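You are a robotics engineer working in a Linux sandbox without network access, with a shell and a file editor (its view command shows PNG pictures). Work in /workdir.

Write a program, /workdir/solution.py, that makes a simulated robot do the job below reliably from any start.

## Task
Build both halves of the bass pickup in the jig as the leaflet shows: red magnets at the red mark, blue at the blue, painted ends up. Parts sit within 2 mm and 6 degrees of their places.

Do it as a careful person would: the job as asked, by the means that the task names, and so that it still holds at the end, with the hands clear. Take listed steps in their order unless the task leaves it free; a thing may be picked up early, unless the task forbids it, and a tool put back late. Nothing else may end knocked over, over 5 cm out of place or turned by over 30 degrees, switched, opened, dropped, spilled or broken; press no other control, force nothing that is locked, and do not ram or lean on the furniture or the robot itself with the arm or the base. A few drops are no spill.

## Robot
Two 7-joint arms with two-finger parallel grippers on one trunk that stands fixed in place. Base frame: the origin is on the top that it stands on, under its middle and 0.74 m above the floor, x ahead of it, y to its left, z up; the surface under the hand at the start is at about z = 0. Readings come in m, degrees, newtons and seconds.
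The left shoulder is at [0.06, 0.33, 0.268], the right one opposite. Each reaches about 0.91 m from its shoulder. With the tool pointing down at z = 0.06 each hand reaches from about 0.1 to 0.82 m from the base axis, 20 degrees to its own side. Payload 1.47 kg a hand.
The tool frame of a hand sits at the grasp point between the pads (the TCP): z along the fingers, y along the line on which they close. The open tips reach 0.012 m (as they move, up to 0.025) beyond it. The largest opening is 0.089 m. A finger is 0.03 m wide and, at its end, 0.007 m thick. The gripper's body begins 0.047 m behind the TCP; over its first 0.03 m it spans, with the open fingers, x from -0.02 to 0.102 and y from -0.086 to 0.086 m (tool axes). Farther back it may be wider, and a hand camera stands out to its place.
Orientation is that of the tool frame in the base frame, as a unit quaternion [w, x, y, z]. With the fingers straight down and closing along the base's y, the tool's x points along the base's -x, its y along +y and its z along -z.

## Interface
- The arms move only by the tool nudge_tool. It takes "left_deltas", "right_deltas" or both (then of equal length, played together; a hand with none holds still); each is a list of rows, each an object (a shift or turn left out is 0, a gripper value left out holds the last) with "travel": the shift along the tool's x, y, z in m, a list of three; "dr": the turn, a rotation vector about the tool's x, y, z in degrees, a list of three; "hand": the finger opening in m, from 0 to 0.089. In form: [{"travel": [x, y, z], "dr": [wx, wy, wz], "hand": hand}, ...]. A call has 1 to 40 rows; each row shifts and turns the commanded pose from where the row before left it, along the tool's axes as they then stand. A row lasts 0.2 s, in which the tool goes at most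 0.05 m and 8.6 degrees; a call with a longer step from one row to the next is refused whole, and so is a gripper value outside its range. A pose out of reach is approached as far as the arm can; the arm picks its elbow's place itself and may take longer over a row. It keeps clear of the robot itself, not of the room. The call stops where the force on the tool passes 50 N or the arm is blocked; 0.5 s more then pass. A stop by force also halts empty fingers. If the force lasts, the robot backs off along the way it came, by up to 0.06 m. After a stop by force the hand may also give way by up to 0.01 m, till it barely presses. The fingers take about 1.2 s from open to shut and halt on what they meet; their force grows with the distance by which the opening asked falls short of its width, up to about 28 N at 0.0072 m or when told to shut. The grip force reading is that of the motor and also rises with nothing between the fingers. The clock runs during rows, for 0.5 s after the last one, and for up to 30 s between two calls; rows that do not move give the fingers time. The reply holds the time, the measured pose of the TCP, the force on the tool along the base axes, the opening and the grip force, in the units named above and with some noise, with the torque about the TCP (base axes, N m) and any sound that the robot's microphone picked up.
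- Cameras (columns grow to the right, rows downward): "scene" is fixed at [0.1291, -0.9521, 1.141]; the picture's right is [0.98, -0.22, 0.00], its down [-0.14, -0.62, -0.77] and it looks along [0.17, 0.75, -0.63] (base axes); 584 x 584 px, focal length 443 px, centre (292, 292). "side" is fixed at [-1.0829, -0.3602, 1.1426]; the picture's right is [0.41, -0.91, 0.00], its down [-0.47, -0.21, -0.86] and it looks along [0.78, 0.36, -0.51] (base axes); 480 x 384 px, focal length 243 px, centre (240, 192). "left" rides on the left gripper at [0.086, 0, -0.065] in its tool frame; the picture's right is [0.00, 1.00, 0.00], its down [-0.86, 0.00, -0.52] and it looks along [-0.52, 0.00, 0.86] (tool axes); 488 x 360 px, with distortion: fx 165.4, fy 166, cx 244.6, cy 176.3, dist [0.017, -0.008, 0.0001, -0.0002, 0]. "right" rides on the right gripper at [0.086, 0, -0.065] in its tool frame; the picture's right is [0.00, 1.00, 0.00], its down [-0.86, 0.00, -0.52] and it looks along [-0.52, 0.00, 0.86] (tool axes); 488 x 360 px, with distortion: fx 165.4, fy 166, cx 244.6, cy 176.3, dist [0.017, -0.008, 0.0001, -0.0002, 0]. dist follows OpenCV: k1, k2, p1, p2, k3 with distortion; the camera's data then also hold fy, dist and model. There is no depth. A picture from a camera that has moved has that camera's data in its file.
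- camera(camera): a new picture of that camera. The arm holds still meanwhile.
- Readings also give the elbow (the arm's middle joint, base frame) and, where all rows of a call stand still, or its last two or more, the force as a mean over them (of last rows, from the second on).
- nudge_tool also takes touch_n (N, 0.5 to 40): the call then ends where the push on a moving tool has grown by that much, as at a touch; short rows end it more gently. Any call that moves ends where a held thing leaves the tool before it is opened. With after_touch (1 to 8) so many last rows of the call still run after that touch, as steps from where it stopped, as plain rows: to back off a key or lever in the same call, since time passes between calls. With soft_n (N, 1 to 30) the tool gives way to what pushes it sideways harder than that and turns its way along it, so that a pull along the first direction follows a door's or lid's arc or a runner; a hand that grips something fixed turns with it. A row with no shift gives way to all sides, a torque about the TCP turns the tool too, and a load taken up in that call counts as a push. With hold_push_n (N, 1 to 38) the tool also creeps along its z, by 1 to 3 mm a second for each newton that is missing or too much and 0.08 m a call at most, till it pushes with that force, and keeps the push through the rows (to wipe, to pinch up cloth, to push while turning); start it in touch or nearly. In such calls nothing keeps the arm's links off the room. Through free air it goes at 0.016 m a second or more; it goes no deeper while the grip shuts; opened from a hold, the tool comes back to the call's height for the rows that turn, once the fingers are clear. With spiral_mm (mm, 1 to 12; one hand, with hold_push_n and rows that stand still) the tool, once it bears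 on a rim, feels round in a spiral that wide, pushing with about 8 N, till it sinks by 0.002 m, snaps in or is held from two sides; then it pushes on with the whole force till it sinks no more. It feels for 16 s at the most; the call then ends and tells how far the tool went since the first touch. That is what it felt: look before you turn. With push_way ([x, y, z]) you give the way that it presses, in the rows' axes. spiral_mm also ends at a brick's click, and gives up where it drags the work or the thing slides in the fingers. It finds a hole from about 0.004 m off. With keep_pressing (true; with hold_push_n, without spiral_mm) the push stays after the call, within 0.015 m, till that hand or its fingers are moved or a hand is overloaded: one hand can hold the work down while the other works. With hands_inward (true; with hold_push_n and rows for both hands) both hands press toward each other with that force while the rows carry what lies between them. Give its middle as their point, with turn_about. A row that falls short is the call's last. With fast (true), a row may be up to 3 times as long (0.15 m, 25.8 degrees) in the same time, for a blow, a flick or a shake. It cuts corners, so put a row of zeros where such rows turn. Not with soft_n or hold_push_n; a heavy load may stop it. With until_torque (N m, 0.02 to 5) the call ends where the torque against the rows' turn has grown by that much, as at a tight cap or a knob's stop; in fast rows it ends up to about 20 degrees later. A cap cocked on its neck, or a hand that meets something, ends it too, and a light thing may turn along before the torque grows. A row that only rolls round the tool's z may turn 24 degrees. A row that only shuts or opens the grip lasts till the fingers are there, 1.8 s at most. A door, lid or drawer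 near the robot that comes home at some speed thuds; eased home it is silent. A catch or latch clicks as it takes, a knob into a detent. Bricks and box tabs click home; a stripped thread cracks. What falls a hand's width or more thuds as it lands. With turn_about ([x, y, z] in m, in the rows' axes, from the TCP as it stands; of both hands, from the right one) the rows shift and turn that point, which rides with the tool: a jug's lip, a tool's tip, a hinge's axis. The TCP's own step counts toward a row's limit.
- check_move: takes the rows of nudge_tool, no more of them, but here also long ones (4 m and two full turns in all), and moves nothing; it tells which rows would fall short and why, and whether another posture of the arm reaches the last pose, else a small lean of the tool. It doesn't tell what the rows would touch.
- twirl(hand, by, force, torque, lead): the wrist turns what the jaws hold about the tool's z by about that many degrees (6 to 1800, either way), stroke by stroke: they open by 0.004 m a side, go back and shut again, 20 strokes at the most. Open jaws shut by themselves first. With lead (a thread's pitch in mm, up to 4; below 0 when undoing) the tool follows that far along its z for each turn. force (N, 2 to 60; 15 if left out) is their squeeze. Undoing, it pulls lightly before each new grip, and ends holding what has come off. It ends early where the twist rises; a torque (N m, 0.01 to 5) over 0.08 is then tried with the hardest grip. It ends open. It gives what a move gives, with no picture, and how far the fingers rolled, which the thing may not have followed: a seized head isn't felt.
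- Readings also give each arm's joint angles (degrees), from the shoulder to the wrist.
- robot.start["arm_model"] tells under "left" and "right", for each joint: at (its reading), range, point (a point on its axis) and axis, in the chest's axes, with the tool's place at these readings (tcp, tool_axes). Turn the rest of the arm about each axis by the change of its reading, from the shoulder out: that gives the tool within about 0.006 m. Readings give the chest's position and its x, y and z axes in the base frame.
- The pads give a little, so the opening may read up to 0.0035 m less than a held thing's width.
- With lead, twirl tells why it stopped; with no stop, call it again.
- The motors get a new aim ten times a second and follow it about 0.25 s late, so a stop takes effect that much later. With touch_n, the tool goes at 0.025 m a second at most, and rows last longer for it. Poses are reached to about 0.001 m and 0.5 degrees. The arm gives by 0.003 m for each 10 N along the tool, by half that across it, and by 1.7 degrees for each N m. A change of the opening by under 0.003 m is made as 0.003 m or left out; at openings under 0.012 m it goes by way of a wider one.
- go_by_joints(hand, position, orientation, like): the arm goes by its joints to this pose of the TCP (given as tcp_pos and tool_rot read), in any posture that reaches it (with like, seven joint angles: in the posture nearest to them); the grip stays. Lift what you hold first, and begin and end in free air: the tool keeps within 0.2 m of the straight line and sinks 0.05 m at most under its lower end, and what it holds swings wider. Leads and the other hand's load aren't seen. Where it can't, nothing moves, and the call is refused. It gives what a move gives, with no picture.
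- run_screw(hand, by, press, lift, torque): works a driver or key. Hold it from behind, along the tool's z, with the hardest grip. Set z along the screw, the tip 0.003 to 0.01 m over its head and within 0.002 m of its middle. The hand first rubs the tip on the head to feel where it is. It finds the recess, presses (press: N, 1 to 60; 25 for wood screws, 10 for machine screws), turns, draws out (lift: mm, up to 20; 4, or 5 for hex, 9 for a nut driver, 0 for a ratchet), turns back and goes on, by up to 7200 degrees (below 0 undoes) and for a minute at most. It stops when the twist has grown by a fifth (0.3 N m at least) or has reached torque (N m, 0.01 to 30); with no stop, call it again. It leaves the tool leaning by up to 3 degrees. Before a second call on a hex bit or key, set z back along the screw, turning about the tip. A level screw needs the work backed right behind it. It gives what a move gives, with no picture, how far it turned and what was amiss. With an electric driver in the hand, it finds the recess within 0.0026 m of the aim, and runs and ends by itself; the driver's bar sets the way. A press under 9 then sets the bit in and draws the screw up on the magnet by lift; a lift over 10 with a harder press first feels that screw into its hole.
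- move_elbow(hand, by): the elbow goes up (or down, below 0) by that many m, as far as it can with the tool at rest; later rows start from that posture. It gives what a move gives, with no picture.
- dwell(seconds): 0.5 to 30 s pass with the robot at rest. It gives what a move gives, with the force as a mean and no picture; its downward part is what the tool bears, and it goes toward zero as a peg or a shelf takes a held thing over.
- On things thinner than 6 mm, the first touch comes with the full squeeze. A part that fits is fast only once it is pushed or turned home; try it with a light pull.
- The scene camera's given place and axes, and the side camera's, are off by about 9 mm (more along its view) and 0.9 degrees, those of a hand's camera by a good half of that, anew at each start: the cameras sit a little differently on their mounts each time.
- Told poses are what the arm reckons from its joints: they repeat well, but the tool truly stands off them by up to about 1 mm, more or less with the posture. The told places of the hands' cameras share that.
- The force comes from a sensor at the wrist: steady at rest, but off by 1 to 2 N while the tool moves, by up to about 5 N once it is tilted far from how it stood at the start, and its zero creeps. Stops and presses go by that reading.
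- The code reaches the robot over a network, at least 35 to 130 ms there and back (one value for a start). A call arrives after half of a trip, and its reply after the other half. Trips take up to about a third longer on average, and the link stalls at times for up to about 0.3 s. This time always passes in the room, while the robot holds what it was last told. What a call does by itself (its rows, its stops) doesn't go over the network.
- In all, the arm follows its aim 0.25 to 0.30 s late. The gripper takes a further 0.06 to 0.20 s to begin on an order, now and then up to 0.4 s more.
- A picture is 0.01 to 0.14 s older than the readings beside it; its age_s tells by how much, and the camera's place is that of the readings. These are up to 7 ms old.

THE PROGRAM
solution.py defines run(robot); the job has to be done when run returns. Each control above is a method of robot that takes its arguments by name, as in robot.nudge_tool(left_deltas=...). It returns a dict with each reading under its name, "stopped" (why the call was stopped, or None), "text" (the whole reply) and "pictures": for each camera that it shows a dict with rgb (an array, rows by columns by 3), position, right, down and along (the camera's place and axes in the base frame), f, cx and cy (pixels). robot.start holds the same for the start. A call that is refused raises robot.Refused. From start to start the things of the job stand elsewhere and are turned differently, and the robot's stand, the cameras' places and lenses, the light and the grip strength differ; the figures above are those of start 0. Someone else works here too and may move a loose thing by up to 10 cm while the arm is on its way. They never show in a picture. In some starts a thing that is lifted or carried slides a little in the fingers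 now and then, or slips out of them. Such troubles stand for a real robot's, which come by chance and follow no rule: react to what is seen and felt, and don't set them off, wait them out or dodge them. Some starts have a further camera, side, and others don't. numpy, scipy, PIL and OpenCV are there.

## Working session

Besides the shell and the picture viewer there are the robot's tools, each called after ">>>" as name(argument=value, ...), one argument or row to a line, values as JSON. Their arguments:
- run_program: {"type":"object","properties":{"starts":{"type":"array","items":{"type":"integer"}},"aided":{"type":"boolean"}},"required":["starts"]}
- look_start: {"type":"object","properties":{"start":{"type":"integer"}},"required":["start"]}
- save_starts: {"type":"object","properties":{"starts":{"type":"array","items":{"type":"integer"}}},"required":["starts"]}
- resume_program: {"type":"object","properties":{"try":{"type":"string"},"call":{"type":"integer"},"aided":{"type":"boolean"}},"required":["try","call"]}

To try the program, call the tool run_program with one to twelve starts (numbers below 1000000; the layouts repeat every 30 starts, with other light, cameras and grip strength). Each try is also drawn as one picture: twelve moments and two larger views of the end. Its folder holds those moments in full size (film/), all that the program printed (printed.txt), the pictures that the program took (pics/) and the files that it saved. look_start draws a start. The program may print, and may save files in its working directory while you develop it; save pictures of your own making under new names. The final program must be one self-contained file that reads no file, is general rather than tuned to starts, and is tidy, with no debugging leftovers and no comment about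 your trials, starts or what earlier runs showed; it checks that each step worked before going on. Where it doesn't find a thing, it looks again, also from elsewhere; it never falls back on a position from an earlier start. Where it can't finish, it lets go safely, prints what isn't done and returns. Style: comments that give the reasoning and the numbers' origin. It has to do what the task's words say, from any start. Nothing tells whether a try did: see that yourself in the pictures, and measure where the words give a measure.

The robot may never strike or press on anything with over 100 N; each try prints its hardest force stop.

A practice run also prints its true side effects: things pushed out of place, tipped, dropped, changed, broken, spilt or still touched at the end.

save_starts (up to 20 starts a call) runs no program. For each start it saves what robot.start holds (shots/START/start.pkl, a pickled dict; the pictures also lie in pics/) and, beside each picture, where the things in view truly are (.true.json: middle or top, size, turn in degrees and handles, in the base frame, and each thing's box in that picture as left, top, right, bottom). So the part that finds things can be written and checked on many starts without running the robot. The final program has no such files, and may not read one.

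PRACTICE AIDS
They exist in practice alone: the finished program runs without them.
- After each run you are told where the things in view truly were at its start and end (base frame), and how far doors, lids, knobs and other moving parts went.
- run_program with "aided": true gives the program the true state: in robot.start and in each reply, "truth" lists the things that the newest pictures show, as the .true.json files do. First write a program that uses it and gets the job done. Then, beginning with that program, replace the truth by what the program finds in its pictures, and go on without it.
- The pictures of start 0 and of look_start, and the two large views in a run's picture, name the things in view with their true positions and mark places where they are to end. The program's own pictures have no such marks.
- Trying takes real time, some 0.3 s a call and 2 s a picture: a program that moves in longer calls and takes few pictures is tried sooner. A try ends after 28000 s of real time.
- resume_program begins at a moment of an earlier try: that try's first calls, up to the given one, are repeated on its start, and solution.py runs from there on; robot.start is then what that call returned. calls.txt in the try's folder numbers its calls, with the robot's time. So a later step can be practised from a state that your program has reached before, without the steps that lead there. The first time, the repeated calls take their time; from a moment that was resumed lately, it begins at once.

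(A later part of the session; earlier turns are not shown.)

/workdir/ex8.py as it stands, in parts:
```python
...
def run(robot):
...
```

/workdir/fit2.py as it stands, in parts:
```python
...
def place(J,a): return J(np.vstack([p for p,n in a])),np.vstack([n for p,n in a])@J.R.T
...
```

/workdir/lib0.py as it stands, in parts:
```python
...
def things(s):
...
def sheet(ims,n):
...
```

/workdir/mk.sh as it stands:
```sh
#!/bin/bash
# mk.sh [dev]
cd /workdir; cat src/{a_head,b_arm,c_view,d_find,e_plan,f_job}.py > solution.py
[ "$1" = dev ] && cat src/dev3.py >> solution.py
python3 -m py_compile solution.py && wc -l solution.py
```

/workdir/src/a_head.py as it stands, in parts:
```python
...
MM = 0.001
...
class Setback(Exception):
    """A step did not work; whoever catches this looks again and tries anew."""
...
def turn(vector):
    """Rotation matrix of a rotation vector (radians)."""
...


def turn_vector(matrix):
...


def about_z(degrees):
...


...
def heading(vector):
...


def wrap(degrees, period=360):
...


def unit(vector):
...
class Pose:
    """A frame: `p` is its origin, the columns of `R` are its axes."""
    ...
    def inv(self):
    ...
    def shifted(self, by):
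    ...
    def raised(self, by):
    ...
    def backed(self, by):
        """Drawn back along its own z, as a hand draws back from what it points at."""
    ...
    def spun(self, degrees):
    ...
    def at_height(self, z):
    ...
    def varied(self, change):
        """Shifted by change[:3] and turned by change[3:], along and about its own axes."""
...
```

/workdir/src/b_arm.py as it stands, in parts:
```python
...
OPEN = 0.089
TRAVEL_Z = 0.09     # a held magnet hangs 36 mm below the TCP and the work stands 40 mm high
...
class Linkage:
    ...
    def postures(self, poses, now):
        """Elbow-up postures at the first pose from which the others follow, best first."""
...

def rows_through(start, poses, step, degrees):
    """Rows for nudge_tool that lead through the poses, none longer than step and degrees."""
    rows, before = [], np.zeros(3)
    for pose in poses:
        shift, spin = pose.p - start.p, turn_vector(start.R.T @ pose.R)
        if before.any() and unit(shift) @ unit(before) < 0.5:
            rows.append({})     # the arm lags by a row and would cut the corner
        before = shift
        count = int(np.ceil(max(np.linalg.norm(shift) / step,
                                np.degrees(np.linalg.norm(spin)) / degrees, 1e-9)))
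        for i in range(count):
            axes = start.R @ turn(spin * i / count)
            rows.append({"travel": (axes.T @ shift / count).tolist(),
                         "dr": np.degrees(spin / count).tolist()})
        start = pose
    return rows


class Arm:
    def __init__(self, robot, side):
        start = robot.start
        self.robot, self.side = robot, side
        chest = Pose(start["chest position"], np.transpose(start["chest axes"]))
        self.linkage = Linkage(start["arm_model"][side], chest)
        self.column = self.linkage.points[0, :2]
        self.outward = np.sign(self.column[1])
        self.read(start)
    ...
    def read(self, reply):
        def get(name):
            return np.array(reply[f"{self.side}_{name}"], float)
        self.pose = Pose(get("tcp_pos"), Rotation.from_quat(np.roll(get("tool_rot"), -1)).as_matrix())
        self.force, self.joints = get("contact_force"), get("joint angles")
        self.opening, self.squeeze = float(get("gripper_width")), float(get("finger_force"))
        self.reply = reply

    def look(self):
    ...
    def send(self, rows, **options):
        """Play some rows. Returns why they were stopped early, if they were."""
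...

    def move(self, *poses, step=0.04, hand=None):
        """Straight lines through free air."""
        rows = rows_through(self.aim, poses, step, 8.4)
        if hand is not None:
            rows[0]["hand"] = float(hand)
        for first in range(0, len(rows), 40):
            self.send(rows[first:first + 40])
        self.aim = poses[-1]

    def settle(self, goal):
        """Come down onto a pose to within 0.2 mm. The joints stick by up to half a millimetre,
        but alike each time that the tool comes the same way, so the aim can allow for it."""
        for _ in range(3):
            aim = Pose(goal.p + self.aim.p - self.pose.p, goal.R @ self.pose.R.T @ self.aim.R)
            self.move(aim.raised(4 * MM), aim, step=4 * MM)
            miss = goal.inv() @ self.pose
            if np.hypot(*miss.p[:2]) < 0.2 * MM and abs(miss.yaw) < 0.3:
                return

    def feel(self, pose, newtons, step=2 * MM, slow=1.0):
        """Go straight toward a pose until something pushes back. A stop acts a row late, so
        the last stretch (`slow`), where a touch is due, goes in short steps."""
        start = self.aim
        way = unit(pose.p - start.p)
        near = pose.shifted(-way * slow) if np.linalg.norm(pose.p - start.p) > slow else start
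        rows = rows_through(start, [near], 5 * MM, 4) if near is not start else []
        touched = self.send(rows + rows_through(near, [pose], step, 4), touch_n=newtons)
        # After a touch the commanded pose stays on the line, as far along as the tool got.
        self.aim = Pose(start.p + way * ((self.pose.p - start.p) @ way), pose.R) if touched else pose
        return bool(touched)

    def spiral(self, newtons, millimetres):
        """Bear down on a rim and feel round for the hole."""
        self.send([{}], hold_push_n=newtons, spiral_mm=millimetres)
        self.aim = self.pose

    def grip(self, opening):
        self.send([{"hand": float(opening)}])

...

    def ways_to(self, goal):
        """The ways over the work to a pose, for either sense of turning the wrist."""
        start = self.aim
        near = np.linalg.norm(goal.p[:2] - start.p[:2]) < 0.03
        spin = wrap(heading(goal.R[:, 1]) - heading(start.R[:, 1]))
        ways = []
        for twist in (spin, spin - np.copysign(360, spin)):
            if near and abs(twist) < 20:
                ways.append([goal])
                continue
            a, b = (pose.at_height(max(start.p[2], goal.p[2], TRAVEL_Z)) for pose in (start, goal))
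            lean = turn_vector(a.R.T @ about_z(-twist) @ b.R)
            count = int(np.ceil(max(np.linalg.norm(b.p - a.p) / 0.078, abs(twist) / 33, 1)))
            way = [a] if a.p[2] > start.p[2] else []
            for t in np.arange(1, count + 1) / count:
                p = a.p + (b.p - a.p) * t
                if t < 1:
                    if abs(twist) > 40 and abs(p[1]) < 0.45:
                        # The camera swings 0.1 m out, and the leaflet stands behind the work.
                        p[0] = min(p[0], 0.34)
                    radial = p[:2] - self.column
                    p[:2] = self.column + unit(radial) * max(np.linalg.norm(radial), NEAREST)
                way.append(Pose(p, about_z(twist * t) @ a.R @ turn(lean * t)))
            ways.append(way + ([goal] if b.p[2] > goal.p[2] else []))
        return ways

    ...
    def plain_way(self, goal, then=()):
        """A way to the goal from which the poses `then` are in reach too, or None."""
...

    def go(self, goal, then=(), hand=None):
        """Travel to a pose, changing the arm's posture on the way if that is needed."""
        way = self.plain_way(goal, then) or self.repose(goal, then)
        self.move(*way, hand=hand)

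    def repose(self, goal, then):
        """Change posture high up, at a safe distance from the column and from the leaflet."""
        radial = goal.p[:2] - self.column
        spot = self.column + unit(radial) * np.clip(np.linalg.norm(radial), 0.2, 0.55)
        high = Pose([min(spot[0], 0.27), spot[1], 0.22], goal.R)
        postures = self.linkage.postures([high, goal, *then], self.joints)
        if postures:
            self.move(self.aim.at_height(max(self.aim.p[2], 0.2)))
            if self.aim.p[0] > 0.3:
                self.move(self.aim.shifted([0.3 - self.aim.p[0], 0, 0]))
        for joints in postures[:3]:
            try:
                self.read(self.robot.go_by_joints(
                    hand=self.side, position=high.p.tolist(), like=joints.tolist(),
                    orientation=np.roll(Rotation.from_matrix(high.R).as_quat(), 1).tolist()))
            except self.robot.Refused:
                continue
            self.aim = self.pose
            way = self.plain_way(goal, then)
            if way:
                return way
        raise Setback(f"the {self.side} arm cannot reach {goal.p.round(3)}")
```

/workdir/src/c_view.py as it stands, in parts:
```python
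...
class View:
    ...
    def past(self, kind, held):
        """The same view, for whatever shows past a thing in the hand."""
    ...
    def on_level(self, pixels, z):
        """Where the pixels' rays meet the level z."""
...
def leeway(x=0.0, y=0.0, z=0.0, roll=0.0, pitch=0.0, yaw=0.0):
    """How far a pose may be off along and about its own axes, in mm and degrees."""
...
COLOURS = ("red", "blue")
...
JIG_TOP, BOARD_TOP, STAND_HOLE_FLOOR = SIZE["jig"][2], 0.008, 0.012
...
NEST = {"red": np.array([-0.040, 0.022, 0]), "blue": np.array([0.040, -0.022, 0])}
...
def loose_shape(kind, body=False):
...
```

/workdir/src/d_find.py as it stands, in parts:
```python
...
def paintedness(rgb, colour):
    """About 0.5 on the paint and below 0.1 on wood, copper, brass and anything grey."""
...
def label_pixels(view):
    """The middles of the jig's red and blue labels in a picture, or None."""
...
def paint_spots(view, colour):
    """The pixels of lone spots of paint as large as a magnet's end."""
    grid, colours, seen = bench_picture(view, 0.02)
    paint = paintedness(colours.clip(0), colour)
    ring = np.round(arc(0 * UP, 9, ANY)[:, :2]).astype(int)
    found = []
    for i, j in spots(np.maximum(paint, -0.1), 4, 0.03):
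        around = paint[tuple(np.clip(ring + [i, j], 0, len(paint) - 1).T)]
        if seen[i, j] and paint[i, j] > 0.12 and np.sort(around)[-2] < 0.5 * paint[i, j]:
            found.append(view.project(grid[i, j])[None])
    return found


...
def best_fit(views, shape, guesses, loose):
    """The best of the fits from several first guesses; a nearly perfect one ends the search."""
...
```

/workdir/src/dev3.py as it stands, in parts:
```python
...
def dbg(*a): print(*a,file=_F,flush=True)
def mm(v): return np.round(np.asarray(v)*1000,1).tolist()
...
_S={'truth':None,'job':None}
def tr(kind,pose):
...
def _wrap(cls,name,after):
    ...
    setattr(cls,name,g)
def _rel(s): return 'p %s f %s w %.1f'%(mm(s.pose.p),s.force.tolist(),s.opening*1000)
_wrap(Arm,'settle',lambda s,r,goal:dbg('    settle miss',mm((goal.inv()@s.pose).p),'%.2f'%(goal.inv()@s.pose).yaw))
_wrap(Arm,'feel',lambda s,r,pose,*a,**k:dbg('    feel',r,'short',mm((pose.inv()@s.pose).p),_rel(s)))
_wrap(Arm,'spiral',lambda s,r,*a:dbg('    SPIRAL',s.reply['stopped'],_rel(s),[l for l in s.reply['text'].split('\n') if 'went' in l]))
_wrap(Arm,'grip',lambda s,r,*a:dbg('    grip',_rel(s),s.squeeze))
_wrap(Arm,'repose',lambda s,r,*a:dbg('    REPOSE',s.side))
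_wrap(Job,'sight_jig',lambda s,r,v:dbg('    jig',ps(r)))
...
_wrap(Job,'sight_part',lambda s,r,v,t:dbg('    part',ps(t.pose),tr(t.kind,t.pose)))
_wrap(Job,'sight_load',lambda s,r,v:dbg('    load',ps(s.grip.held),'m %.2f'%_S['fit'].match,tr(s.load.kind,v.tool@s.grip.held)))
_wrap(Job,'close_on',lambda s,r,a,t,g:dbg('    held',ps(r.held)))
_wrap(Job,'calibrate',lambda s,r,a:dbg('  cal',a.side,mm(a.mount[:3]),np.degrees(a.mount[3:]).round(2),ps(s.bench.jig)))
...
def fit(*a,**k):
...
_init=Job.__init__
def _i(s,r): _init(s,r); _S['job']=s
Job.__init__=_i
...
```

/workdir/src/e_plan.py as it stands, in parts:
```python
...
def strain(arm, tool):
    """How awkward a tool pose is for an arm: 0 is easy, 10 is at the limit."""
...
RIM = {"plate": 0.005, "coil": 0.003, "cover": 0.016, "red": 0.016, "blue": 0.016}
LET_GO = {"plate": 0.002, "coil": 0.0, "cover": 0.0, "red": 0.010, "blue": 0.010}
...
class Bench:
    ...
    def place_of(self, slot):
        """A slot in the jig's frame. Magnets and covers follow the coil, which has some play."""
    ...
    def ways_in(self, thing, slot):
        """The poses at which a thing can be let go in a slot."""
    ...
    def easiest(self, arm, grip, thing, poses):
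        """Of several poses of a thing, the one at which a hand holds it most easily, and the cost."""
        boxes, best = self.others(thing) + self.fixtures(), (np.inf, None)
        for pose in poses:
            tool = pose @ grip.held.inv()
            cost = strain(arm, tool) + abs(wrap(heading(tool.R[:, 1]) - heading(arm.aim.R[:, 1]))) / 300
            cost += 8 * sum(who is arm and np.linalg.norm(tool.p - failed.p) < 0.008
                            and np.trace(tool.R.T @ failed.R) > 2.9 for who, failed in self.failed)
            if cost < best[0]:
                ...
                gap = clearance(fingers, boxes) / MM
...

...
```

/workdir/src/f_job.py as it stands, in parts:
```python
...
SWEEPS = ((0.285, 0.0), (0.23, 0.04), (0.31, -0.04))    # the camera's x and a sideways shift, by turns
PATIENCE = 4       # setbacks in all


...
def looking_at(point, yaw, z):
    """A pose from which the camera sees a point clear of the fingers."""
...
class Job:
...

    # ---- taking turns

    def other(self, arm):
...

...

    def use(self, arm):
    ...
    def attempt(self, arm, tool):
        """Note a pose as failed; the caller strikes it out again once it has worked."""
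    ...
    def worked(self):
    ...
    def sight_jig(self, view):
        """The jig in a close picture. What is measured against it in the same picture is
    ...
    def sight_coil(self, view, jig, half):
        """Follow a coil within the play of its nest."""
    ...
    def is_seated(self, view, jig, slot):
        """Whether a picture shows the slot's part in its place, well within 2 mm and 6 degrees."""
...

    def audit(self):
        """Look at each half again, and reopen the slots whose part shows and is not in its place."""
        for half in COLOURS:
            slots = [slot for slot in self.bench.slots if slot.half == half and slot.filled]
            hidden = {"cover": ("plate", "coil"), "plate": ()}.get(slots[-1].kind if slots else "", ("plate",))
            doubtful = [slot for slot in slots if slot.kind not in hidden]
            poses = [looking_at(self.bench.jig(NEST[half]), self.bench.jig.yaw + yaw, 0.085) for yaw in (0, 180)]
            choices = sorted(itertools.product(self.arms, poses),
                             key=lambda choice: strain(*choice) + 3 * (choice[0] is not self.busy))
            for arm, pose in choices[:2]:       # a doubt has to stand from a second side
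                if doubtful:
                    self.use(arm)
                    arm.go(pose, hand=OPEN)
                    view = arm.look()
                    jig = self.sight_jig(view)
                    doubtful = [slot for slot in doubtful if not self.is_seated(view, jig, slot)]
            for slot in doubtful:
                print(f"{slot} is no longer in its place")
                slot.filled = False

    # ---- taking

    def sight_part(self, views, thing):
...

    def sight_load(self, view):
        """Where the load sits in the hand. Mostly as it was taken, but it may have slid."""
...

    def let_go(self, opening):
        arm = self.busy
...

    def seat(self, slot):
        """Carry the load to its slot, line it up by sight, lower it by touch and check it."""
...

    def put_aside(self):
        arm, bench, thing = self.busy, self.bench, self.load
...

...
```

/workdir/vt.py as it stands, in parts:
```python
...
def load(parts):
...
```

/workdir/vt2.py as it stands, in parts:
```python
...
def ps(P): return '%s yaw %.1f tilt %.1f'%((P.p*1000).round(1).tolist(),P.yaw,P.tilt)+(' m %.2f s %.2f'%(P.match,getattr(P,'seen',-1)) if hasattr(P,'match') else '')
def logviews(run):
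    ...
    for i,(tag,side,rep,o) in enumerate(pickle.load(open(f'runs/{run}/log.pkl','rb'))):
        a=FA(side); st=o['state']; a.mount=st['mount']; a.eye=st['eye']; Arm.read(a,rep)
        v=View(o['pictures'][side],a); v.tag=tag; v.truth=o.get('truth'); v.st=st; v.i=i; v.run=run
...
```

View /workdir/v/a.png

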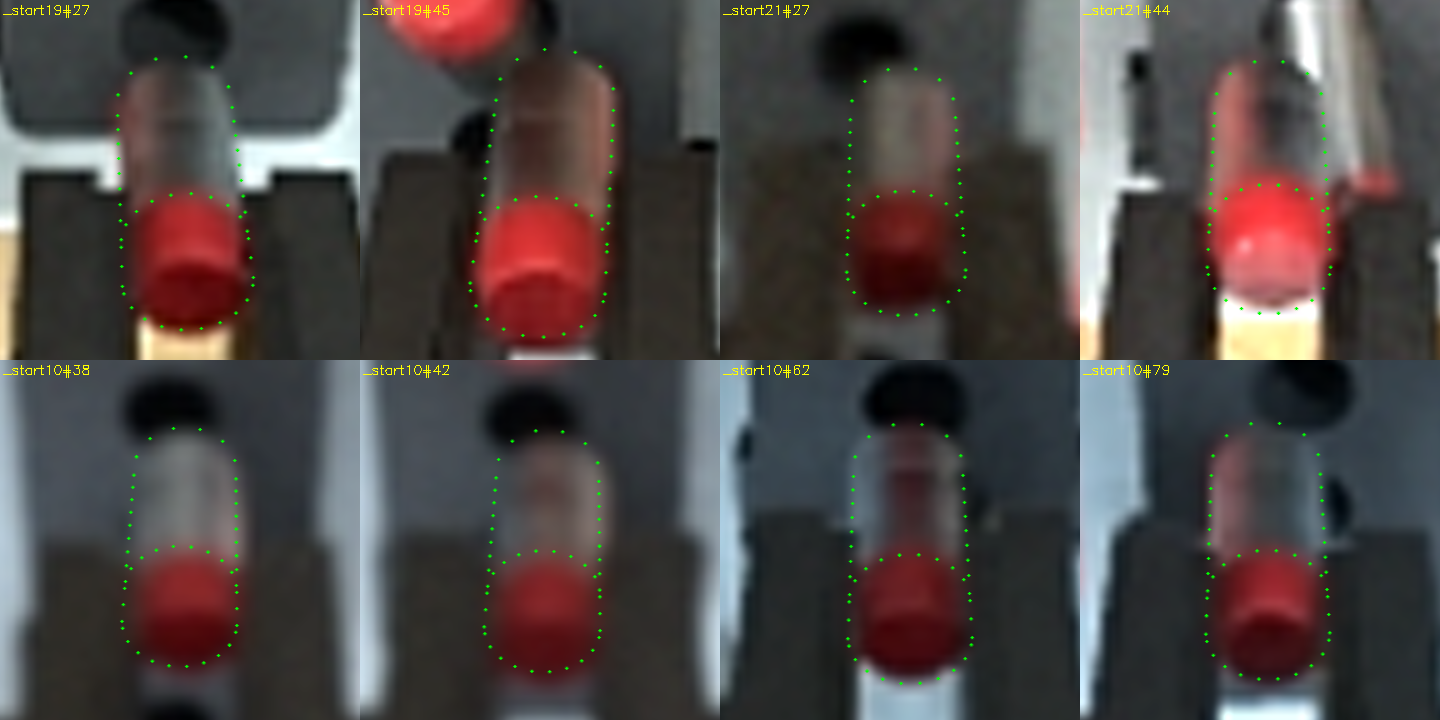

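```bash
cd /workdir; grep -n -B7 "cannot reach\|out of reach\|calibrated" runs/016_start*/dbg.txt | cut -c1-190 | sed 's/runs.016_//' | head -90; head -c 1500 runs/016_start21/calls.txt
```

```text
start10/dbg.txt-10-  look #8 calibrate t 42
start10/dbg.txt-11-  look #9 calibrate t 46
start10/dbg.txt-12-  look #10 calibrate t 50
start10/dbg.txt-13-  cal right [2.6, 1.0, -4.3] [-0.15 -0.29 -0.25] [316.2, -33.0, 18.0] yaw 118.2 tilt 0.0 m 0.97 s 1.00
start10/dbg.txt-14-  look #11 calibrate t 63
start10/dbg.txt-15-  look #12 calibrate t 67
start10/dbg.txt-16-  look #13 calibrate t 71
start10/dbg.txt:17:  !! calibrate the left camera could not be calibrated
start10/dbg.txt:18:  !! take_stock the left camera could not be calibrated
start10/dbg.txt:19:  !! recover the left camera could not be calibrated
--
start19/dbg.txt-232-  loose blue [333.8, -235.3, 32.0] yaw 0.0 tilt 0.0 m 0.91 s -1.00
start19/dbg.txt-233-  loose blue [361.3, -236.2, 20.0] yaw 0.0 tilt 0.0 m 0.78 s -1.00
start19/dbg.txt-234-  loose red [333.7, -299.4, 32.0] yaw 0.0 tilt 0.0 m 0.90 s -1.00
start19/dbg.txt-235-  loose red [267.2, -90.6, 38.0] yaw -0.0 tilt 0.0 m 0.69 s -1.00
start19/dbg.txt-236-  loose red [251.9, -77.1, 40.0] yaw -0.0 tilt 0.0 m 0.67 s -1.00
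start19/dbg.txt-237-  done recover
start19/dbg.txt-238-PLAN a red magnet at the red mark  left red cost 1.0 drawback 0.0 [333.7, -299.4, 32.0] yaw 105.0 tilt 0.0 real 1120
start19/dbg.txt:239:  !! take the left arm cannot reach [ 0.331 -0.289  0.072]
start19/dbg.txt-240-  look #59 sweep t 401
start19/dbg.txt-241-  look #60 sweep t 403
start19/dbg.txt-242-  look #61 sweep t 405
start19/dbg.txt:243:  !! take_stock the left arm was stopped: out of reach
start19/dbg.txt:244:  !! recover the left arm was stopped: out of reach
--
start21/dbg.txt-210-  look #50 sweep t 400
start21/dbg.txt-211-  look #51 sweep t 402
start21/dbg.txt-212-  look #52 sweep t 404
start21/dbg.txt-213-  look #53 sweep t 410
start21/dbg.txt-214-  look #54 sweep t 412
start21/dbg.txt-215-  look #55 sweep t 413
start21/dbg.txt-216-  look #56 sweep t 415
start21/dbg.txt:217:  !! audit the left arm cannot reach [ 0.255 -0.17   0.085]
start21/dbg.txt:218:  !! take_stock the left arm cannot reach [ 0.255 -0.17   0.085]
start21/dbg.txt:219:  !! recover the left arm cannot reach [ 0.255 -0.17   0.085]
1 0.1 s check_move
2 2.5 s nudge_tool
3 2.6 s camera
4 2.7 s check_move
5 4.1 s nudge_tool
6 4.2 s camera
7 4.2 s check_move
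8 5.8 s nudge_tool
9 5.9 s camera
10 6.0 s check_move
11 7.3 s nudge_tool
12 7.4 s camera
13 7.5 s check_move
14 11.3 s nudge_tool
15 11.4 s check_move
16 14.8 s nudge_tool
17 14.9 s camera
18 15.0 s check_move
19 16.5 s nudge_tool
20 16.6 s camera
21 16.7 s check_move
22 18.1 s nudge_tool
23 18.1 s camera
24 18.2 s check_move
25 19.6 s nudge_tool
26 19.7 s camera
27 20.1 s check_move
28 22.4 s nudge_tool
29 22.4 s camera
30 22.5 s check_move
31 31.1 s nudge_tool
32 31.9 s nudge_tool
33 32.0 s camera
34 32.1 s check_move
35 35.7 s nudge_tool
36 35.8 s camera
37 35.9 s check_move
38 41.1 s nudge_tool
39 41.2 s check_move
40 48.8 s nudge_tool
41 48.9 s camera
42 49.0 s check_move
43 52.9 s nudge_tool
44 53.0 s camera
45 53.1 s check_move
46 56.5 s nudge_tool
47 56.6 s camera
48 66.5 s check_move
49 69.8 s nudge_tool
50 69.9 s camera
51 70.7 s nudge_tool
52 73.5 s nudge_tool
53 74.7 s nudge_tool
54 75.7 s nudge_tool
55 75.8 s check_move
56 84.6 s nudge_tool
57 84.8 s camera
58 86.0 s nudge_tool
59 87.3 s nudge_tool
60 88.8 s nudge_tool
61 90.5 s nudge_tool
62 91.7 s nudge_tool
63 92.7 s nudge_tool
64 93.7 s nudge_tool
65 93.8 s camera
66 94.0 s check_move
67 102.2 s nudge_tool
68 102.2 s camera
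69 103.0 s nudge_tool
70 105.8 s nudge_tool
71 107.2 s nudge_tool
72 108.2 s nudge_tool
73 108.3 s check_move
74 117.1 s nudge_tool
75 117.2 s camera
76 119.2 s nud
```

```bash
cd /workdir; grep -n "loose red\|loose blue\|PLAN a red\|part \[.*tilt 90\|!!" runs/016_start21/dbg.txt | cut -c1-170 | head -50
```

```text
24:  loose blue [233.3, -497.6, 32.0] yaw 0.0 tilt 0.0 m 1.00 s -1.00
25:  loose blue [285.4, -433.6, 32.0] yaw -0.0 tilt 0.0 m 0.95 s -1.00
26:  loose blue [314.8, -423.5, 20.0] yaw -0.0 tilt 0.0 m 0.87 s -1.00
27:  loose blue [180.0, -463.4, 4.0] yaw -5.8 tilt 90.0 m 0.64 s 1.00
28:  loose red [233.5, -401.2, 32.0] yaw 0.0 tilt 0.0 m 0.92 s -1.00
29:  loose red [316.1, -507.3, 20.0] yaw 0.0 tilt 0.0 m 0.75 s -1.00
30:  loose red [342.3, -476.4, 4.0] yaw 6.4 tilt 90.0 m 0.69 s 1.00
31:  loose red [201.6, -374.9, 20.0] yaw -0.0 tilt 0.0 m 0.69 s -1.00
103:PLAN a red magnet at the red mark  right red cost 2.4 drawback 0.0 [316.1, -507.3, 20.0] yaw 0.0 tilt 0.0 real 540
122:PLAN a red magnet at the red mark  right red cost 4.3 drawback 3.0 [233.5, -401.2, 32.0] yaw 135.0 tilt 0.0 real 630
140:  !! seat a red magnet at the red mark does not seem to sit right
165:  loose blue [285.2, -433.9, 32.0] yaw -0.0 tilt 0.0 m 1.00 s -1.00
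166:  loose blue [314.5, -424.3, 20.0] yaw -0.0 tilt 0.0 m 0.97 s -1.00
167:  loose blue [233.2, -497.9, 32.0] yaw 0.0 tilt 0.0 m 0.96 s -1.00
168:  loose blue [180.1, -464.1, 4.0] yaw 174.7 tilt 90.0 m 0.69 s 1.00
169:  loose red [201.4, -376.1, 20.0] yaw 0.0 tilt 0.0 m 0.72 s -1.00
170:  loose red [342.6, -477.5, 4.0] yaw 175.9 tilt 90.0 m 0.63 s 1.00
171:  loose red [200.1, -162.9, 4.0] yaw 57.2 tilt 90.0 m 0.47 s 1.00
173:PLAN a red magnet at the red mark  left red cost 9.4 drawback 0.0 [201.4, -376.1, 20.0] yaw 165.0 tilt 0.0 real 819
205:PLAN a red magnet at the red mark ASIDE right red cost 2.3 drawback 0.0 [342.6, -477.5, 4.0] yaw 175.9 tilt 90.0 real 1009
207:  !! sight_part a red part is not where it was
208:  !! take a red part is not where it was
217:  !! audit the left arm cannot reach [ 0.255 -0.17   0.085]
218:  !! take_stock the left arm cannot reach [ 0.255 -0.17   0.085]
219:  !! recover the left arm cannot reach [ 0.255 -0.17   0.085]
244:  loose blue [233.2, -497.2, 32.0] yaw -0.0 tilt 0.0 m 1.00 s -1.00
245:  loose blue [285.5, -433.2, 32.0] yaw -0.0 tilt 0.0 m 0.96 s -1.00
246:  loose blue [314.5, -423.9, 20.0] yaw -0.0 tilt 0.0 m 0.90 s -1.00
247:  loose blue [179.9, -463.7, 4.0] yaw -2.5 tilt 90.0 m 0.65 s 1.00
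248:  loose red [340.4, -548.7, 4.0] yaw 171.0 tilt 90.0 m 0.74 s 1.00
249:  loose red [207.9, -183.8, 40.0] yaw 71.4 tilt 90.0 m 0.61 s 1.00
250:  loose red [224.3, -170.3, 44.0] yaw -174.6 tilt 90.0 m 0.56 s 1.00
252:PLAN a red magnet at the red mark ASIDE right red cost 6.7 drawback 1.0 [224.3, -170.3, 44.0] yaw -174.6 tilt 90.0 real 1172
254:    part [224.3, -172.5, 44.0] yaw -172.2 tilt 90.0 m 0.52 s 1.00 TRUE d [2.7, 0.8, 4.0] yaw -31.0 tilt 90
258:  !! close_on the fingers did not get hold of a red part
259:  !! take the fingers did not get hold of a red part
```

```bash
cd /workdir; awk '$2>414 && $2<432' runs/016_start21/calls.txt | tr '\n' ';'; echo; awk '$2>385 && $2<410' runs/016_start19/calls.txt | tr '\n' ';'; cat > t7.py <<'EOF'
from vt2 import *
st=pickle.load(open('shots/21/start.pkl','rb'))
class R: start=st
arm=Arm(R,'left'); L=arm.linkage
print(L.limits.T)
V=logviews('016_start21'); J=V[56].jig; print(ps(J))
for half in COLOURS:
  for yaw in (0,180):
    goal=looking_at(J(NEST[half]),J.yaw+yaw,0.085); print(ps(goal),heading(goal.R[:,0]),strain(arm,goal))
    radial = goal.p[:2] - arm.column
    spot = arm.column + unit(radial) * np.clip(np.linalg.norm(radial), 0.2, 0.55)
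    high = Pose([min(spot[0], 0.27), spot[1], 0.22], goal.R)
    t=time.time(); ps_=L.postures([high,goal],arm.joints); print(time.time()-t,[q.round(0) for q in ps_])
V=logviews('016_start19')
for v in V[56:]: print(v.i,v.arm.side,v.arm.joints,ps(v.tool))
EOF
python3 t7.py
```

```text
261 414.9 s nudge_tool;262 415.0 s camera;263 416.9 s nudge_tool;264 417.9 s nudge_tool;265 418.3 s check_move;266 419.9 s nudge_tool;267 419.9 s camera;268 420.0 s check_move;269 422.2 s nudge_tool;270 422.3 s camera;271 422.4 s check_move;272 423.8 s nudge_tool;273 423.9 s camera;274 424.0 s check_move;275 425.4 s nudge_tool;276 425.4 s camera;277 425.5 s check_move;278 428.6 s nudge_tool;279 428.7 s check_move;280 431.9 s nudge_tool;
260 389.6 s nudge_tool;261 389.6 s camera;262 395.1 s check_move;263 397.0 s nudge_tool;264 397.4 s check_move;265 401.0 s nudge_tool;266 401.1 s camera;267 401.2 s check_move;268 402.6 s nudge_tool;269 402.7 s camera;270 402.8 s check_move;271 405.1 s nudge_tool;272 405.2 s camera;273 405.3 s check_move;274 407.0 s nudge_tool;275 408.9 s nudge_tool;276 409.0 s check_move;[[-175. -116. -175.   -3. -175.  -95. -175.]
 [ 175.  118.  175.  181.  175.  178.  175.]]
[261.4, -194.6, 18.0] yaw -6.4 tilt 0.0
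[253.9, -171.6, 85.0] yaw 173.6 tilt 0.0 173.64385536364796 0.0
0.6224360466003418 [array([  48.,   14.,   23.,  102.,   -6.,   65., -113.]), array([  80.,   14.,  -12.,  102.,    3.,   65., -120.]), array([ 122.,   25.,  -63.,  101.,   24.,   69., -134.]), array([  6.,  57.,  93.,  97., -56.,  89., -82.]), array([ -63.,  -22.,  124.,  101.,   19.,   68., -131.]), array([-116.,  -13., -175.,  102.,   -1.,   65., -117.]), array([  79.,   57.,  -37.,   38., -149.,  -91.,   51.]), array([ 67.,  55.,   8.,  36., 173., -89.,  65.]), array([ 53.,  61.,  60.,  40., 130., -95.,  81.]), array([-101.,  -57.,  144.,   37., -150.,  -91.,   51.]), array([-110.,  -56.,  174.,   35., -175.,  -90.,   61.]), array([-113.,  -55., -173.,   35.,  174.,  -90.,   65.])]
[194.3, -164.9, 85.0] yaw -6.4 tilt 0.0 -6.3561446363520355 0.0
0.5982284545898438 [array([ 64.,   9.,  12., 108.,  -2.,  64.,  70.]), array([ 96.,   9., -23., 108.,   4.,  64.,  66.]), array([130.,  16., -61., 107.,  15.,  65.,  57.]), array([-36., -39.,  94., 105.,  40.,  76.,  40.]), array([-55., -14., 125., 108.,  13.,  65.,  59.]), array([  91.,   46.,  -37.,   58., -154.,  -83., -126.]), array([-125.,   -9., -159.,  108.,   -4.,   64.,   71.]), array([-88.,  -9., 162., 108.,   3.,  64.,  66.]), array([  67.,   44.,   17.,   57.,  168.,  -81., -105.]), array([ 46.,  62.,  80.,  62., 120., -95., -80.]), array([-110.,  -43., -170.,   57.,  173.,  -81., -107.])]
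[328.5, -224.2, 85.0] yaw 173.6 tilt 0.0 173.64385536364796 0.0
0.8352313041687012 [array([  47.,   14.,   22.,  102.,   -6.,   65., -115.]), array([  80.,   14.,  -15.,  102.,    4.,   65., -122.]), array([ 120.,   25.,  -62.,  101.,   23.,   69., -135.]), array([  5.,  57.,  94.,  97., -57.,  89., -84.]), array([ -64.,  -22.,  123.,  101.,   20.,   68., -133.]), array([-118.,  -13., -175.,  102.,   -1.,   65., -118.])]
[268.9, -217.5, 85.0] yaw -6.4 tilt 0.0 -6.3561446363520355 0.0
0.6641340255737305 [array([65., 16.,  4., 99., -1., 66., 64.]), array([ 98.,  18., -34.,  98.,  11.,  67.,  55.]), array([-58., -31., 114.,  97.,  29.,  72.,  43.]), array([-136.,  -18., -151.,   98.,   -9.,   66.,   69.]), array([-102.,  -16.,  170.,   98.,    3.,   66.,   61.])]
56 left [121.6   9.6 -57.8 136.2  12.4  40.6 -31.4] [247.1, -49.0, 87.1] yaw -85.9 tilt 1.3
57 left [133.8  42.7 -74.4 120.7  49.8  58.9 126. ] [251.1, -109.1, 85.3] yaw 93.9 tilt 1.2
58 left [ 158.7   13.4 -104.6  146.4   19.9   39.8  -48.3] [286.2, 34.0, 87.5] yaw -86.2 tilt 1.1
59 left [ 153.4  -11.6 -108.7  122.5   -0.7   65.4 -133. ] [346.4, 24.7, 161.3] yaw -178.6 tilt 15.5
60 left [ 145.6   21.  -122.4  137.1   23.2   71.7 -170.2] [343.7, 160.5, 164.1] yaw -178.5 tilt 15.4
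61 left [ 175.1   19.4 -169.3  144.9    4.3   69.9 -175.6] [341.6, 295.1, 166.3] yaw -178.2 tilt 15.7
```

```bash
cd /workdir; cat > t7.py <<'EOF'
from vt2 import *
for run in('016_start21','016_start10'):
  V=logviews(run)
  for v in V[::1]:
    if v.arm.side=='left' and (run[-1]=='1' or v.i>55): print(v.i,v.tag,v.arm.joints.round(0),(v.tool.p*1000).round(0),round(v.tool.yaw))
EOF
python3 t7.py | sed 's/  */ /g' | head -75
```

```text
0 sweep [ 28. 5. 14. 122. 10. 65. -143.] [352. 20. 160.] 180
1 sweep [ 20. -10. 6. 137. 9. 66. -158.] [352. 155. 160.] 180
2 sweep [ 11. -17. -5. 144. 1. 68. -173.] [352. 291. 160.] 180
3 sweep [ 43. -26. -54. 141. -23. 72. -176.] [352. 425. 160.] 180
11 calibrate [ 59. 30. 8. 102. -5. 48. -110.] [ 292. -194. 81.] 180
12 calibrate [ 73. 24. -6. 113. 3. 43. -24.] [ 262. -164. 71.] -90
13 calibrate [ 90. 25. -21. 107. 12. 50. 64.] [ 231. -195. 101.] 0
14 take [102. 6. -32. 139. 6. 35. 152.] [210. -60. 73.] 88
15 seat [ 74. 24. -2. 116. 1. 40. -115.] [ 224. -168. 54.] 174
16 seat [ 71. 22. -1. 112. 1. 46. -116.] [ 244. -170. 90.] 175
17 take [ 78. -9. -15. 156. -4. 33. 160.] [208. 31. 72.] 93
18 seat [ 62. 37. 5. 95. -4. 48. -117.] [ 299. -219. 52.] 174
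19 seat [ 60. 35. 6. 91. -4. 54. -119.] [ 320. -222. 90.] 174
20 take [105. 14. -44. 133. 16. 38. 144.] [274. -59. 72.] 95
21 seat [ 72. 23. -0. 116. 0. 41. -115.] [ 224. -167. 62.] 174
22 seat [ 72. 22. -2. 112. 1. 46. -116.] [ 243. -172. 90.] 174
23 take [ 57. -22. -14. 168. -9. 34. -104.] [250. 135. 73.] -156
24 seat [ 68. 36. -2. 95. 2. 49. -121.] [ 299. -221. 62.] 174
25 seat [ 67. 35. -3. 91. 2. 54. -122.] [ 320. -222. 90.] 174
36 sweep [-54. -26. 28. 149. 4. 67. 148.] [296. 466. 159.] -180
37 sweep [ 63. -55. -56. 152. -36. 85. -143.] [295. 331. 159.] 180
38 sweep [ 84. -41. -55. 148. -24. 72. -130.] [295. 196. 160.] 180
39 sweep [ 109. -18. -64. 136. -6. 63. -128.] [295. 60. 160.] 180
40 audit [ 112. 33. -49. 110. 32. 52. -139.] [ 252. -170. 85.] 174
41 audit [135. 42. -68. 115. 48. 58. 37.] [ 192. -164. 85.] -6
42 audit [ 88. 40. -30. 89. 23. 56. -136.] [ 325. -222. 85.] 173
43 take [ 88. 66. -21. 42. 20. 74. 58.] [ 189. -372. 74.] -15
44 seat [ 50. 22. 25. 117. -13. 44. 76.] [ 203. -162. 80.] -7
45 seat [ 50. 22. 24. 116. -13. 44. 76.] [ 206. -167. 80.] -6
46 seat [ 51. 22. 24. 117. -13. 44. 76.] [ 204. -162. 78.] -7
47 seat [ 52. 20. 25. 117. -12. 45. 77.] [ 189. -164. 90.] -7
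53 sweep [ 84. -70. -71. 134. -53. 100. -139.] [376. 384. 160.] -180
54 sweep [ 102. -64. -73. 134. -47. 92. -122.] [376. 249. 160.] -180
55 sweep [ 127. -57. -81. 125. -44. 84. -110.] [377. 114. 160.] -180
56 sweep [ 156. -54. -93. 109. -41. 80. -103.] [377. -20. 159.] -180
57 sweep [ 145. -55. -86. 119. -42. 80. -102.] [352. 20. 159.] -180
58 sweep [ 117. -60. -75. 133. -44. 85. -111.] [352. 153. 160.] 180
59 sweep [ 92. -69. -69. 139. -48. 95. -125.] [352. 289. 160.] 180
60 sweep [ 76. -75. -69. 136. -55. 105. -143.] [352. 424. 160.] 180
56 audit [162. -48. -97. 127. -57. 62. 35.] [303. -50. 85.] -62
57 audit [ 171. -71. -92. 112. -73. 81. -141.] [ 331. -104. 86.] 118
58 audit [138. -48. -86. 142. -59. 60. 31.] [305. 41. 85.] -62
59 take [164. -48. -99. 126. -57. 61. 36.] [307. -57. 81.] -61
60 put_aside [150. -45. -92. 141. -59. 56. 39.] [262. -0. 68.] -62
61 take [ 93. 52. -40. 77. 35. 63. 18.] [ 326. -262. 73.] -30
62 seat [105. 18. -48. 128. 21. 41. -20.] [309. -63. 79.] -62
63 seat [105. 18. -48. 128. 20. 42. -19.] [309. -65. 81.] -62
64 seat [107. 13. -49. 132. 15. 40. -16.] [302. -51. 90.] -62
65 sweep [ 106. 11. -67. 121. 21. 68. -152.] [352. 20. 160.] 180
66 sweep [ 94. -23. -64. 137. -13. 66. -139.] [352. 155. 159.] 180
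67 sweep [ 74. -38. -62. 143. -28. 75. -146.] [352. 291. 159.] 180
68 sweep [ 61. -44. -68. 139. -38. 82. -161.] [354. 425. 159.] 180
77 hand_over [ -1. -43. 32. 166. 75. 59. 70.] [278. 77. 170.] 90
78 hand_over [ 0. -32. 41. 164. 86. 49. 65.] [277. 46. 135.] 90
79 seat [ -10. 47. 76. 120. -55. 60. -148.] [316. -83. 82.] 117
80 seat [ -7. 48. 75. 115. -54. 62. -149.] [ 327. -100. 92.] 118
81 take [ -25. 43. 85. 137. -56. 55. -143.] [272. -22. 74.] 118
```

```bash
cd /workdir; python3 - <<'EOF'
import re
def sub(path,a,b):
    s=open(path).read(); assert s.count(a)==1,(path,a,s.count(a)); open(path,'w').write(s.replace(a,b))
def between(path,a,b,new):
    s=open(path).read(); i=s.index(a); j=s.index(b,i) if b else len(s); open(path,'w').write(s[:i]+new+s[j:])
B='src/b_arm.py'
between(B,'def rows_through','class Arm:','''def rows_through(start, poses, step, degrees):
    """Rows for nudge_tool that lead through the poses, none longer than step and degrees.
    The robot plays rows to 0.1 mm only, so each row makes up for the rounding of the last."""
    rows, before, reached = [], np.zeros(3), start
    for pose in poses:
        shift, spin = pose.p - start.p, turn_vector(start.R.T @ pose.R)
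        if np.linalg.norm(before) > MM and unit(shift) @ unit(before) < 0.5:
            rows.append({})     # the arm lags by a row and would cut the corner
        count = int(np.ceil(max(np.linalg.norm(shift) / step,
                                np.degrees(np.linalg.norm(spin)) / degrees, 1e-9)))
        for t in np.arange(1, count + 1) / count:
            gap = reached.inv() @ Pose(start.p + shift * t, start.R @ turn(spin * t))
            travel, dr = gap.p.round(4), np.degrees(turn_vector(gap.R)).round(1)
            rows.append({"travel": travel.tolist(), "dr": dr.tolist()})
            reached = reached.varied(np.r_[travel, np.radians(dr)])
        start, before = pose, shift
    return rows


''')
sub(B,'''        self.opening, self.squeeze = float(get("gripper_width")), float(get("finger_force"))
''','''        self.opening, self.elbow = float(get("gripper_width")), get("elbow")
''')
between(B,'    def move(self','    def feel(','''    def move(self, *poses, step=0.04, hand=None):
        """Straight lines through free air."""
        rows = rows_through(self.aim, poses, step, 8.4)
        if hand is not None:
            rows[0]["hand"] = float(hand)
        for first in range(0, len(rows), 40):
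            self.send(rows[first:first + 40])
        # The tool ends a steady half millimetre off its aim, give or take as much at random.
        # Taking over a part of each miss cancels the one without chasing the other.
        miss = poses[-1].inv() @ self.pose
        share = 0.4 if np.linalg.norm(miss.p) < 2 * MM else 0.8
        self.aim = poses[-1].varied(np.r_[miss.p, turn_vector(miss.R)] * share)

    def settle(self, goal):
        """Come down onto a pose, and again from a little higher if that left the tool beside it."""
        self.move(goal, step=4 * MM)
        for _ in range(3):
            if np.linalg.norm((self.pose.p - goal.p)[:2]) > 0.35 * MM:
                self.move(goal.raised(2 * MM), goal)

''')
between(B,'    def spiral(','    def grip(','')
between(B,'    def go(self','    def repose(','''    def raise_elbow(self):
        """Over many moves the elbow wanders sideways, which costs reach and comes near things."""
        outward = unit(self.pose.backed(0.25).p[:2] - self.column)
        if abs((self.elbow[:2] - self.column) @ [-outward[1], outward[0]]) > 0.08:
            try:
                self.read(self.robot.move_elbow(hand=self.side, by=0.2))
            except self.robot.Refused:
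                return
            self.aim = self.pose

    def go(self, goal, then=(), hand=None):
        """Travel to a pose, changing the arm's posture on the way if that is needed."""
        self.raise_elbow()
        way = self.plain_way(goal, then) or self.repose(goal, then)
        self.move(*way, hand=hand)

''')
F='src/f_job.py'
sub(F,'''PATIENCE = 4       # setbacks in all
''','''PATIENCE = 5       # setbacks in all
# Where to try next, in mm along the tool's x and y, if a part lands on a rim. The chamfers
# catch 1.3 mm, and the camera is least sure along x.
SEARCH = ((0, 0), (0, 0), (1.4, 0), (-1.4, 0), (0, 1.2), (0, -1.2), (2.6, 0), (-2.6, 0))
''')
between(F,'    def sight_load(','    def let_go(','''    def sight_load(self, view, doubt):
        """Where the load sits in the hand. Mostly as it was taken, but it may have slid."""
        kind, held = self.load.kind, self.grip.held
        if view.arm.opening < self.grip.width - 4 * MM:
            raise Setback(f"a {kind} part has slipped out of the hand")
        shape = loose_shape(kind, body=True)
        if kind in COLOURS:
            # One view can't tell a magnet's depth, and a shadow on it looks like a shift. So
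            # the grip's own figures stand until a miss gives reason to doubt them.
            pose = fit([view], shape, view.tool @ held, leeway(0.2, 0.2), (1.5, 1.5))
            slides = [held.varied([x * MM, 0, 0, 0, np.radians(pitch), 0])
                      for x in (0, 3, -3) for pitch in (0, 12, -12)] * doubt
            loose = leeway(1.5, 0.4, 0, 0, 5)
        else:
            pose = fit([view], shape, view.tool @ held, leeway(1, 1, 1, 0.3, 0.3, 1))
            slides = [held.shifted([x * MM, 0, z * MM]) for x in (0, 4, -4) for z in (0, 3, -3)]
            loose = leeway(3, 3, 3, 3, 8, 2)
        if pose.match < 0.8 and slides:
            slid = best_fit([view], shape, [view.tool @ slide for slide in slides], loose)
            pose = slid if slid.match > pose.match + 0.15 else pose
        if pose.match < 0.4 and kind not in COLOURS:
            raise Setback(f"a {kind} part does not sit in the hand as it should")
        return view.tool.inv() @ pose

''')
between(F,'    def seat(self','    def put_aside(','''    def try_in(self, slot, spin, attempt):
        """Line the load up by sight and lower it by touch. Returns whether it went in."""
        arm, kind = self.busy, slot.kind
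        view = arm.look()
        held = self.sight_load(view, attempt > 0)
        view = view.past(kind, held)
        jig = self.sight_jig(view)
        if kind in COLOURS:
            self.sight_coil(view, jig, slot.half)
        goal = (jig @ self.bench.place_of(slot).spun(spin)).raised(LET_GO[kind]) @ held.inv()
        goal = goal.shifted(about_z(goal.yaw)[:, :2] @ SEARCH[attempt] * MM)
        drop = RIM[kind] - LET_GO[kind]
        arm.settle(goal.raised(drop + 2 * MM))
        # A magnet is let go on its way down; the rest is set down, and the arm gives 2 mm at 7 N.
        beyond = 0 if kind in COLOURS else 2.5 * MM
        arm.feel(arm.aim.at_height(goal.p[2] - beyond), 7, step=MM)
        short = arm.pose.p[2] - goal.p[2]
        if short < 1.8 * MM:
            return True
        arm.move(arm.aim.at_height(goal.p[2] + max(drop, short) + 0.007), step=0.01)
        if kind in COLOURS and short > drop + 1.5 * MM and not attempt:      # it has slid down
            self.grip.held = self.grip.held.shifted([0, 0, min(short - drop, 6 * MM)])
        return False

    def seat(self, slot):
        """Carry the load to its slot, put it in and check it."""
        arm, bench, kind = self.busy, self.bench, slot.kind
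        _, target = bench.easiest(arm, self.grip, self.load, bench.ways_in(self.load, slot))
        if target is None:
            raise Setback(f"the way is not free for {slot}")
        spin = round(((bench.jig @ bench.place_of(slot)).inv() @ target).yaw)
        goal = target @ self.grip.held.inv()
        self.attempt(arm, goal)
        arm.go(goal.raised(RIM[kind] - LET_GO[kind] + 0.008), then=[goal])
        self.worked()
        if not any(self.try_in(slot, spin, attempt) for attempt in range(len(SEARCH))):
            raise Setback(f"{slot} would not go in")
        self.let_go(self.grip.width + 0.007)
        slot.filled = True      # if in doubt, until the audit says otherwise from two sides
        arm.move(Pose(arm.aim.p - arm.aim.R[:, 0] * 0.02, arm.aim.R).at_height(TRAVEL_Z), hand=0.05)
        view = arm.look()
        jig = self.sight_jig(view)
        if kind in COLOURS:
            self.sight_coil(view, jig, slot.half)
        if not self.is_seated(view, jig, slot):
            raise Setback(f"{slot} does not seem to sit right")

''')
between(F,'    def audit(self','    # ---- taking\n','''    def audit(self):
        """Look at each half again, and reopen the slots whose part shows and is not in its place."""
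        for half in COLOURS:
            slots = [slot for slot in self.bench.slots if slot.half == half and slot.filled]
            hidden = {"cover": ("plate", "coil", half), "plate": ()}.get(slots[-1].kind if slots else "", ("plate",))
            doubtful = [slot for slot in slots if slot.kind not in hidden]
            # Seen along the row, a magnet that stands on the coil would pass for one in the next hole.
            poses = [looking_at(self.bench.jig(NEST[half]), self.bench.jig.yaw + yaw, 0.085) for yaw in (50, 130, 230, 310)]
            choices = sorted(itertools.product(self.arms, poses), key=lambda choice: (
                strain(*choice) + 3 * (choice[0] is not self.busy) + choice[0].twist_to(choice[1]) / 100))
            for arm, pose in choices[:2]:       # a doubt has to stand from a second side
                if doubtful:
                    self.use(arm)
                    arm.go(pose, hand=OPEN)
                    view = arm.look()
                    jig = self.sight_jig(view)
                    doubtful = [slot for slot in doubtful if not self.is_seated(view, jig, slot)]
            for slot in doubtful:
                print(f"{slot} is no longer in its place")
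                slot.filled = False

''')
sub(B,'''    def ways_to(self, goal):''','''    def twist_to(self, goal):
        return abs(wrap(heading(goal.R[:, 1]) - heading(self.aim.R[:, 1])))

    def ways_to(self, goal):''')
sub('src/e_plan.py','abs(wrap(heading(tool.R[:, 1]) - heading(arm.aim.R[:, 1]))) / 300','arm.twist_to(tool) / 300')
sub('src/d_find.py','np.sort(around)[-2] < 0.5','np.sort(around)[-5] < 0.5')
D='src/dev3.py'
between(D,"_wrap(Arm,'spiral'","_wrap(Arm,'repose'","""_wrap(Arm,'grip',lambda s,r,*a:dbg('    grip',_rel(s)))
_re=Arm.raise_elbow
def _e(s):
    j,t,p=s.joints,s.reply['clock'],s.pose.p; _re(s)
    if s.reply['clock']!=t: dbg('    ELBOW',s.side,j.round().tolist(),s.joints.round().tolist(),'dt %.1f'%(s.reply['clock']-t),mm(s.pose.p-p),s.reply['stopped'])
Arm.raise_elbow=_e
""")
between(D,"_wrap(Job,'sight_load'","_wrap(Job,'close_on'","""_wrap(Job,'sight_load',lambda s,r,v,d:dbg('    load',ps(r),'m %.2f'%_S['fit'].match,'blind',tr(s.load.kind,v.tool@s.grip.held)))
_wrap(Job,'try_in',lambda s,r,sl,sp,a:dbg('    TRY',sl.kind,a,r))
""")
sub(D,"def _i(s,r): _init(s,r); _S['job']=s","""class _P:
    def __init__(s,r): s.r=r
    def __getattr__(s,n):
        f=getattr(s.r,n)
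        if n not in('go_by_joints','move_elbow','nudge_tool'): return f
        def g(**k):
            try: o=f(**k)
            except s.r.Refused as e: dbg('    REFUSED',n,str(e)[:300]); raise
            if o['stopped'] and 'touch_n' not in k: dbg('    STOP',o['stopped'][:200],'t',o['clock'])
            return o
        return g
def _i(s,r): _init(s,_P(r)); _S['job']=s""")
EOF
sed -i 's/^def _rel/def _rel/' src/dev3.py; sed -i "s/        Arm.read(a,rep)/        Arm.read(a,rep)/" vt2.py; ./mk.sh dev
cat > t7.py <<'EOF'
from vt2 import *
V=logviews('016_start10')
ims=[]
for v in V[11:14]:
    print(v.i,label_pixels(v),v.arm.mount); ims.append(np.clip(v.rgb,0,255).astype(np.uint8)[...,::-1])
    for colour in COLOURS:
        mask = ndimage.binary_closing(paintedness(v.rgb, colour) > 0.2, iterations=2)
        blobs= ndimage.label(mask)[0]
        for index in np.flatnonzero(np.bincount(blobs.ravel()) > 60)[1:]:
            points = v.on_level(np.argwhere(blobs == index)[:, ::-1], JIG_TOP)[:, :2] / MM
            print('  ',colour,np.round(cv2.minAreaRect(points.astype(np.float32))[0]),np.round(cv2.minAreaRect(points.astype(np.float32))[1]))
cv2.imwrite('v/a.png',sheet(ims,3))
EOF
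python3 t7.py
```

```text
1617 solution.py
11 None [0. 0. 0. 0. 0. 0.]
   red [286. -91.] [14. 63.]
   blue [336.  27.] [23. 65.]
   blue [ 339. -218.] [ 9. 18.]
   blue [642. 134.] [109.  30.]
12 None [0. 0. 0. 0. 0. 0.]
   red [288. -95.] [15. 63.]
   blue [339.  22.] [23. 65.]
   blue [631. 189.] [144.  27.]
   blue [-93. 294.] [20. 44.]
13 [[304.618 167.596]
 [173.909 111.158]] [0. 0. 0. 0. 0. 0.]
   red [294. -93.] [15. 63.]
   red [ 280. -219.] [17.  9.]
   red [ 280. -255.] [18.  9.]
   blue [347.  27.] [16. 65.]
   blue [ 337. -221.] [ 9. 16.]
   blue [-43. -83.] [63. 90.]
```

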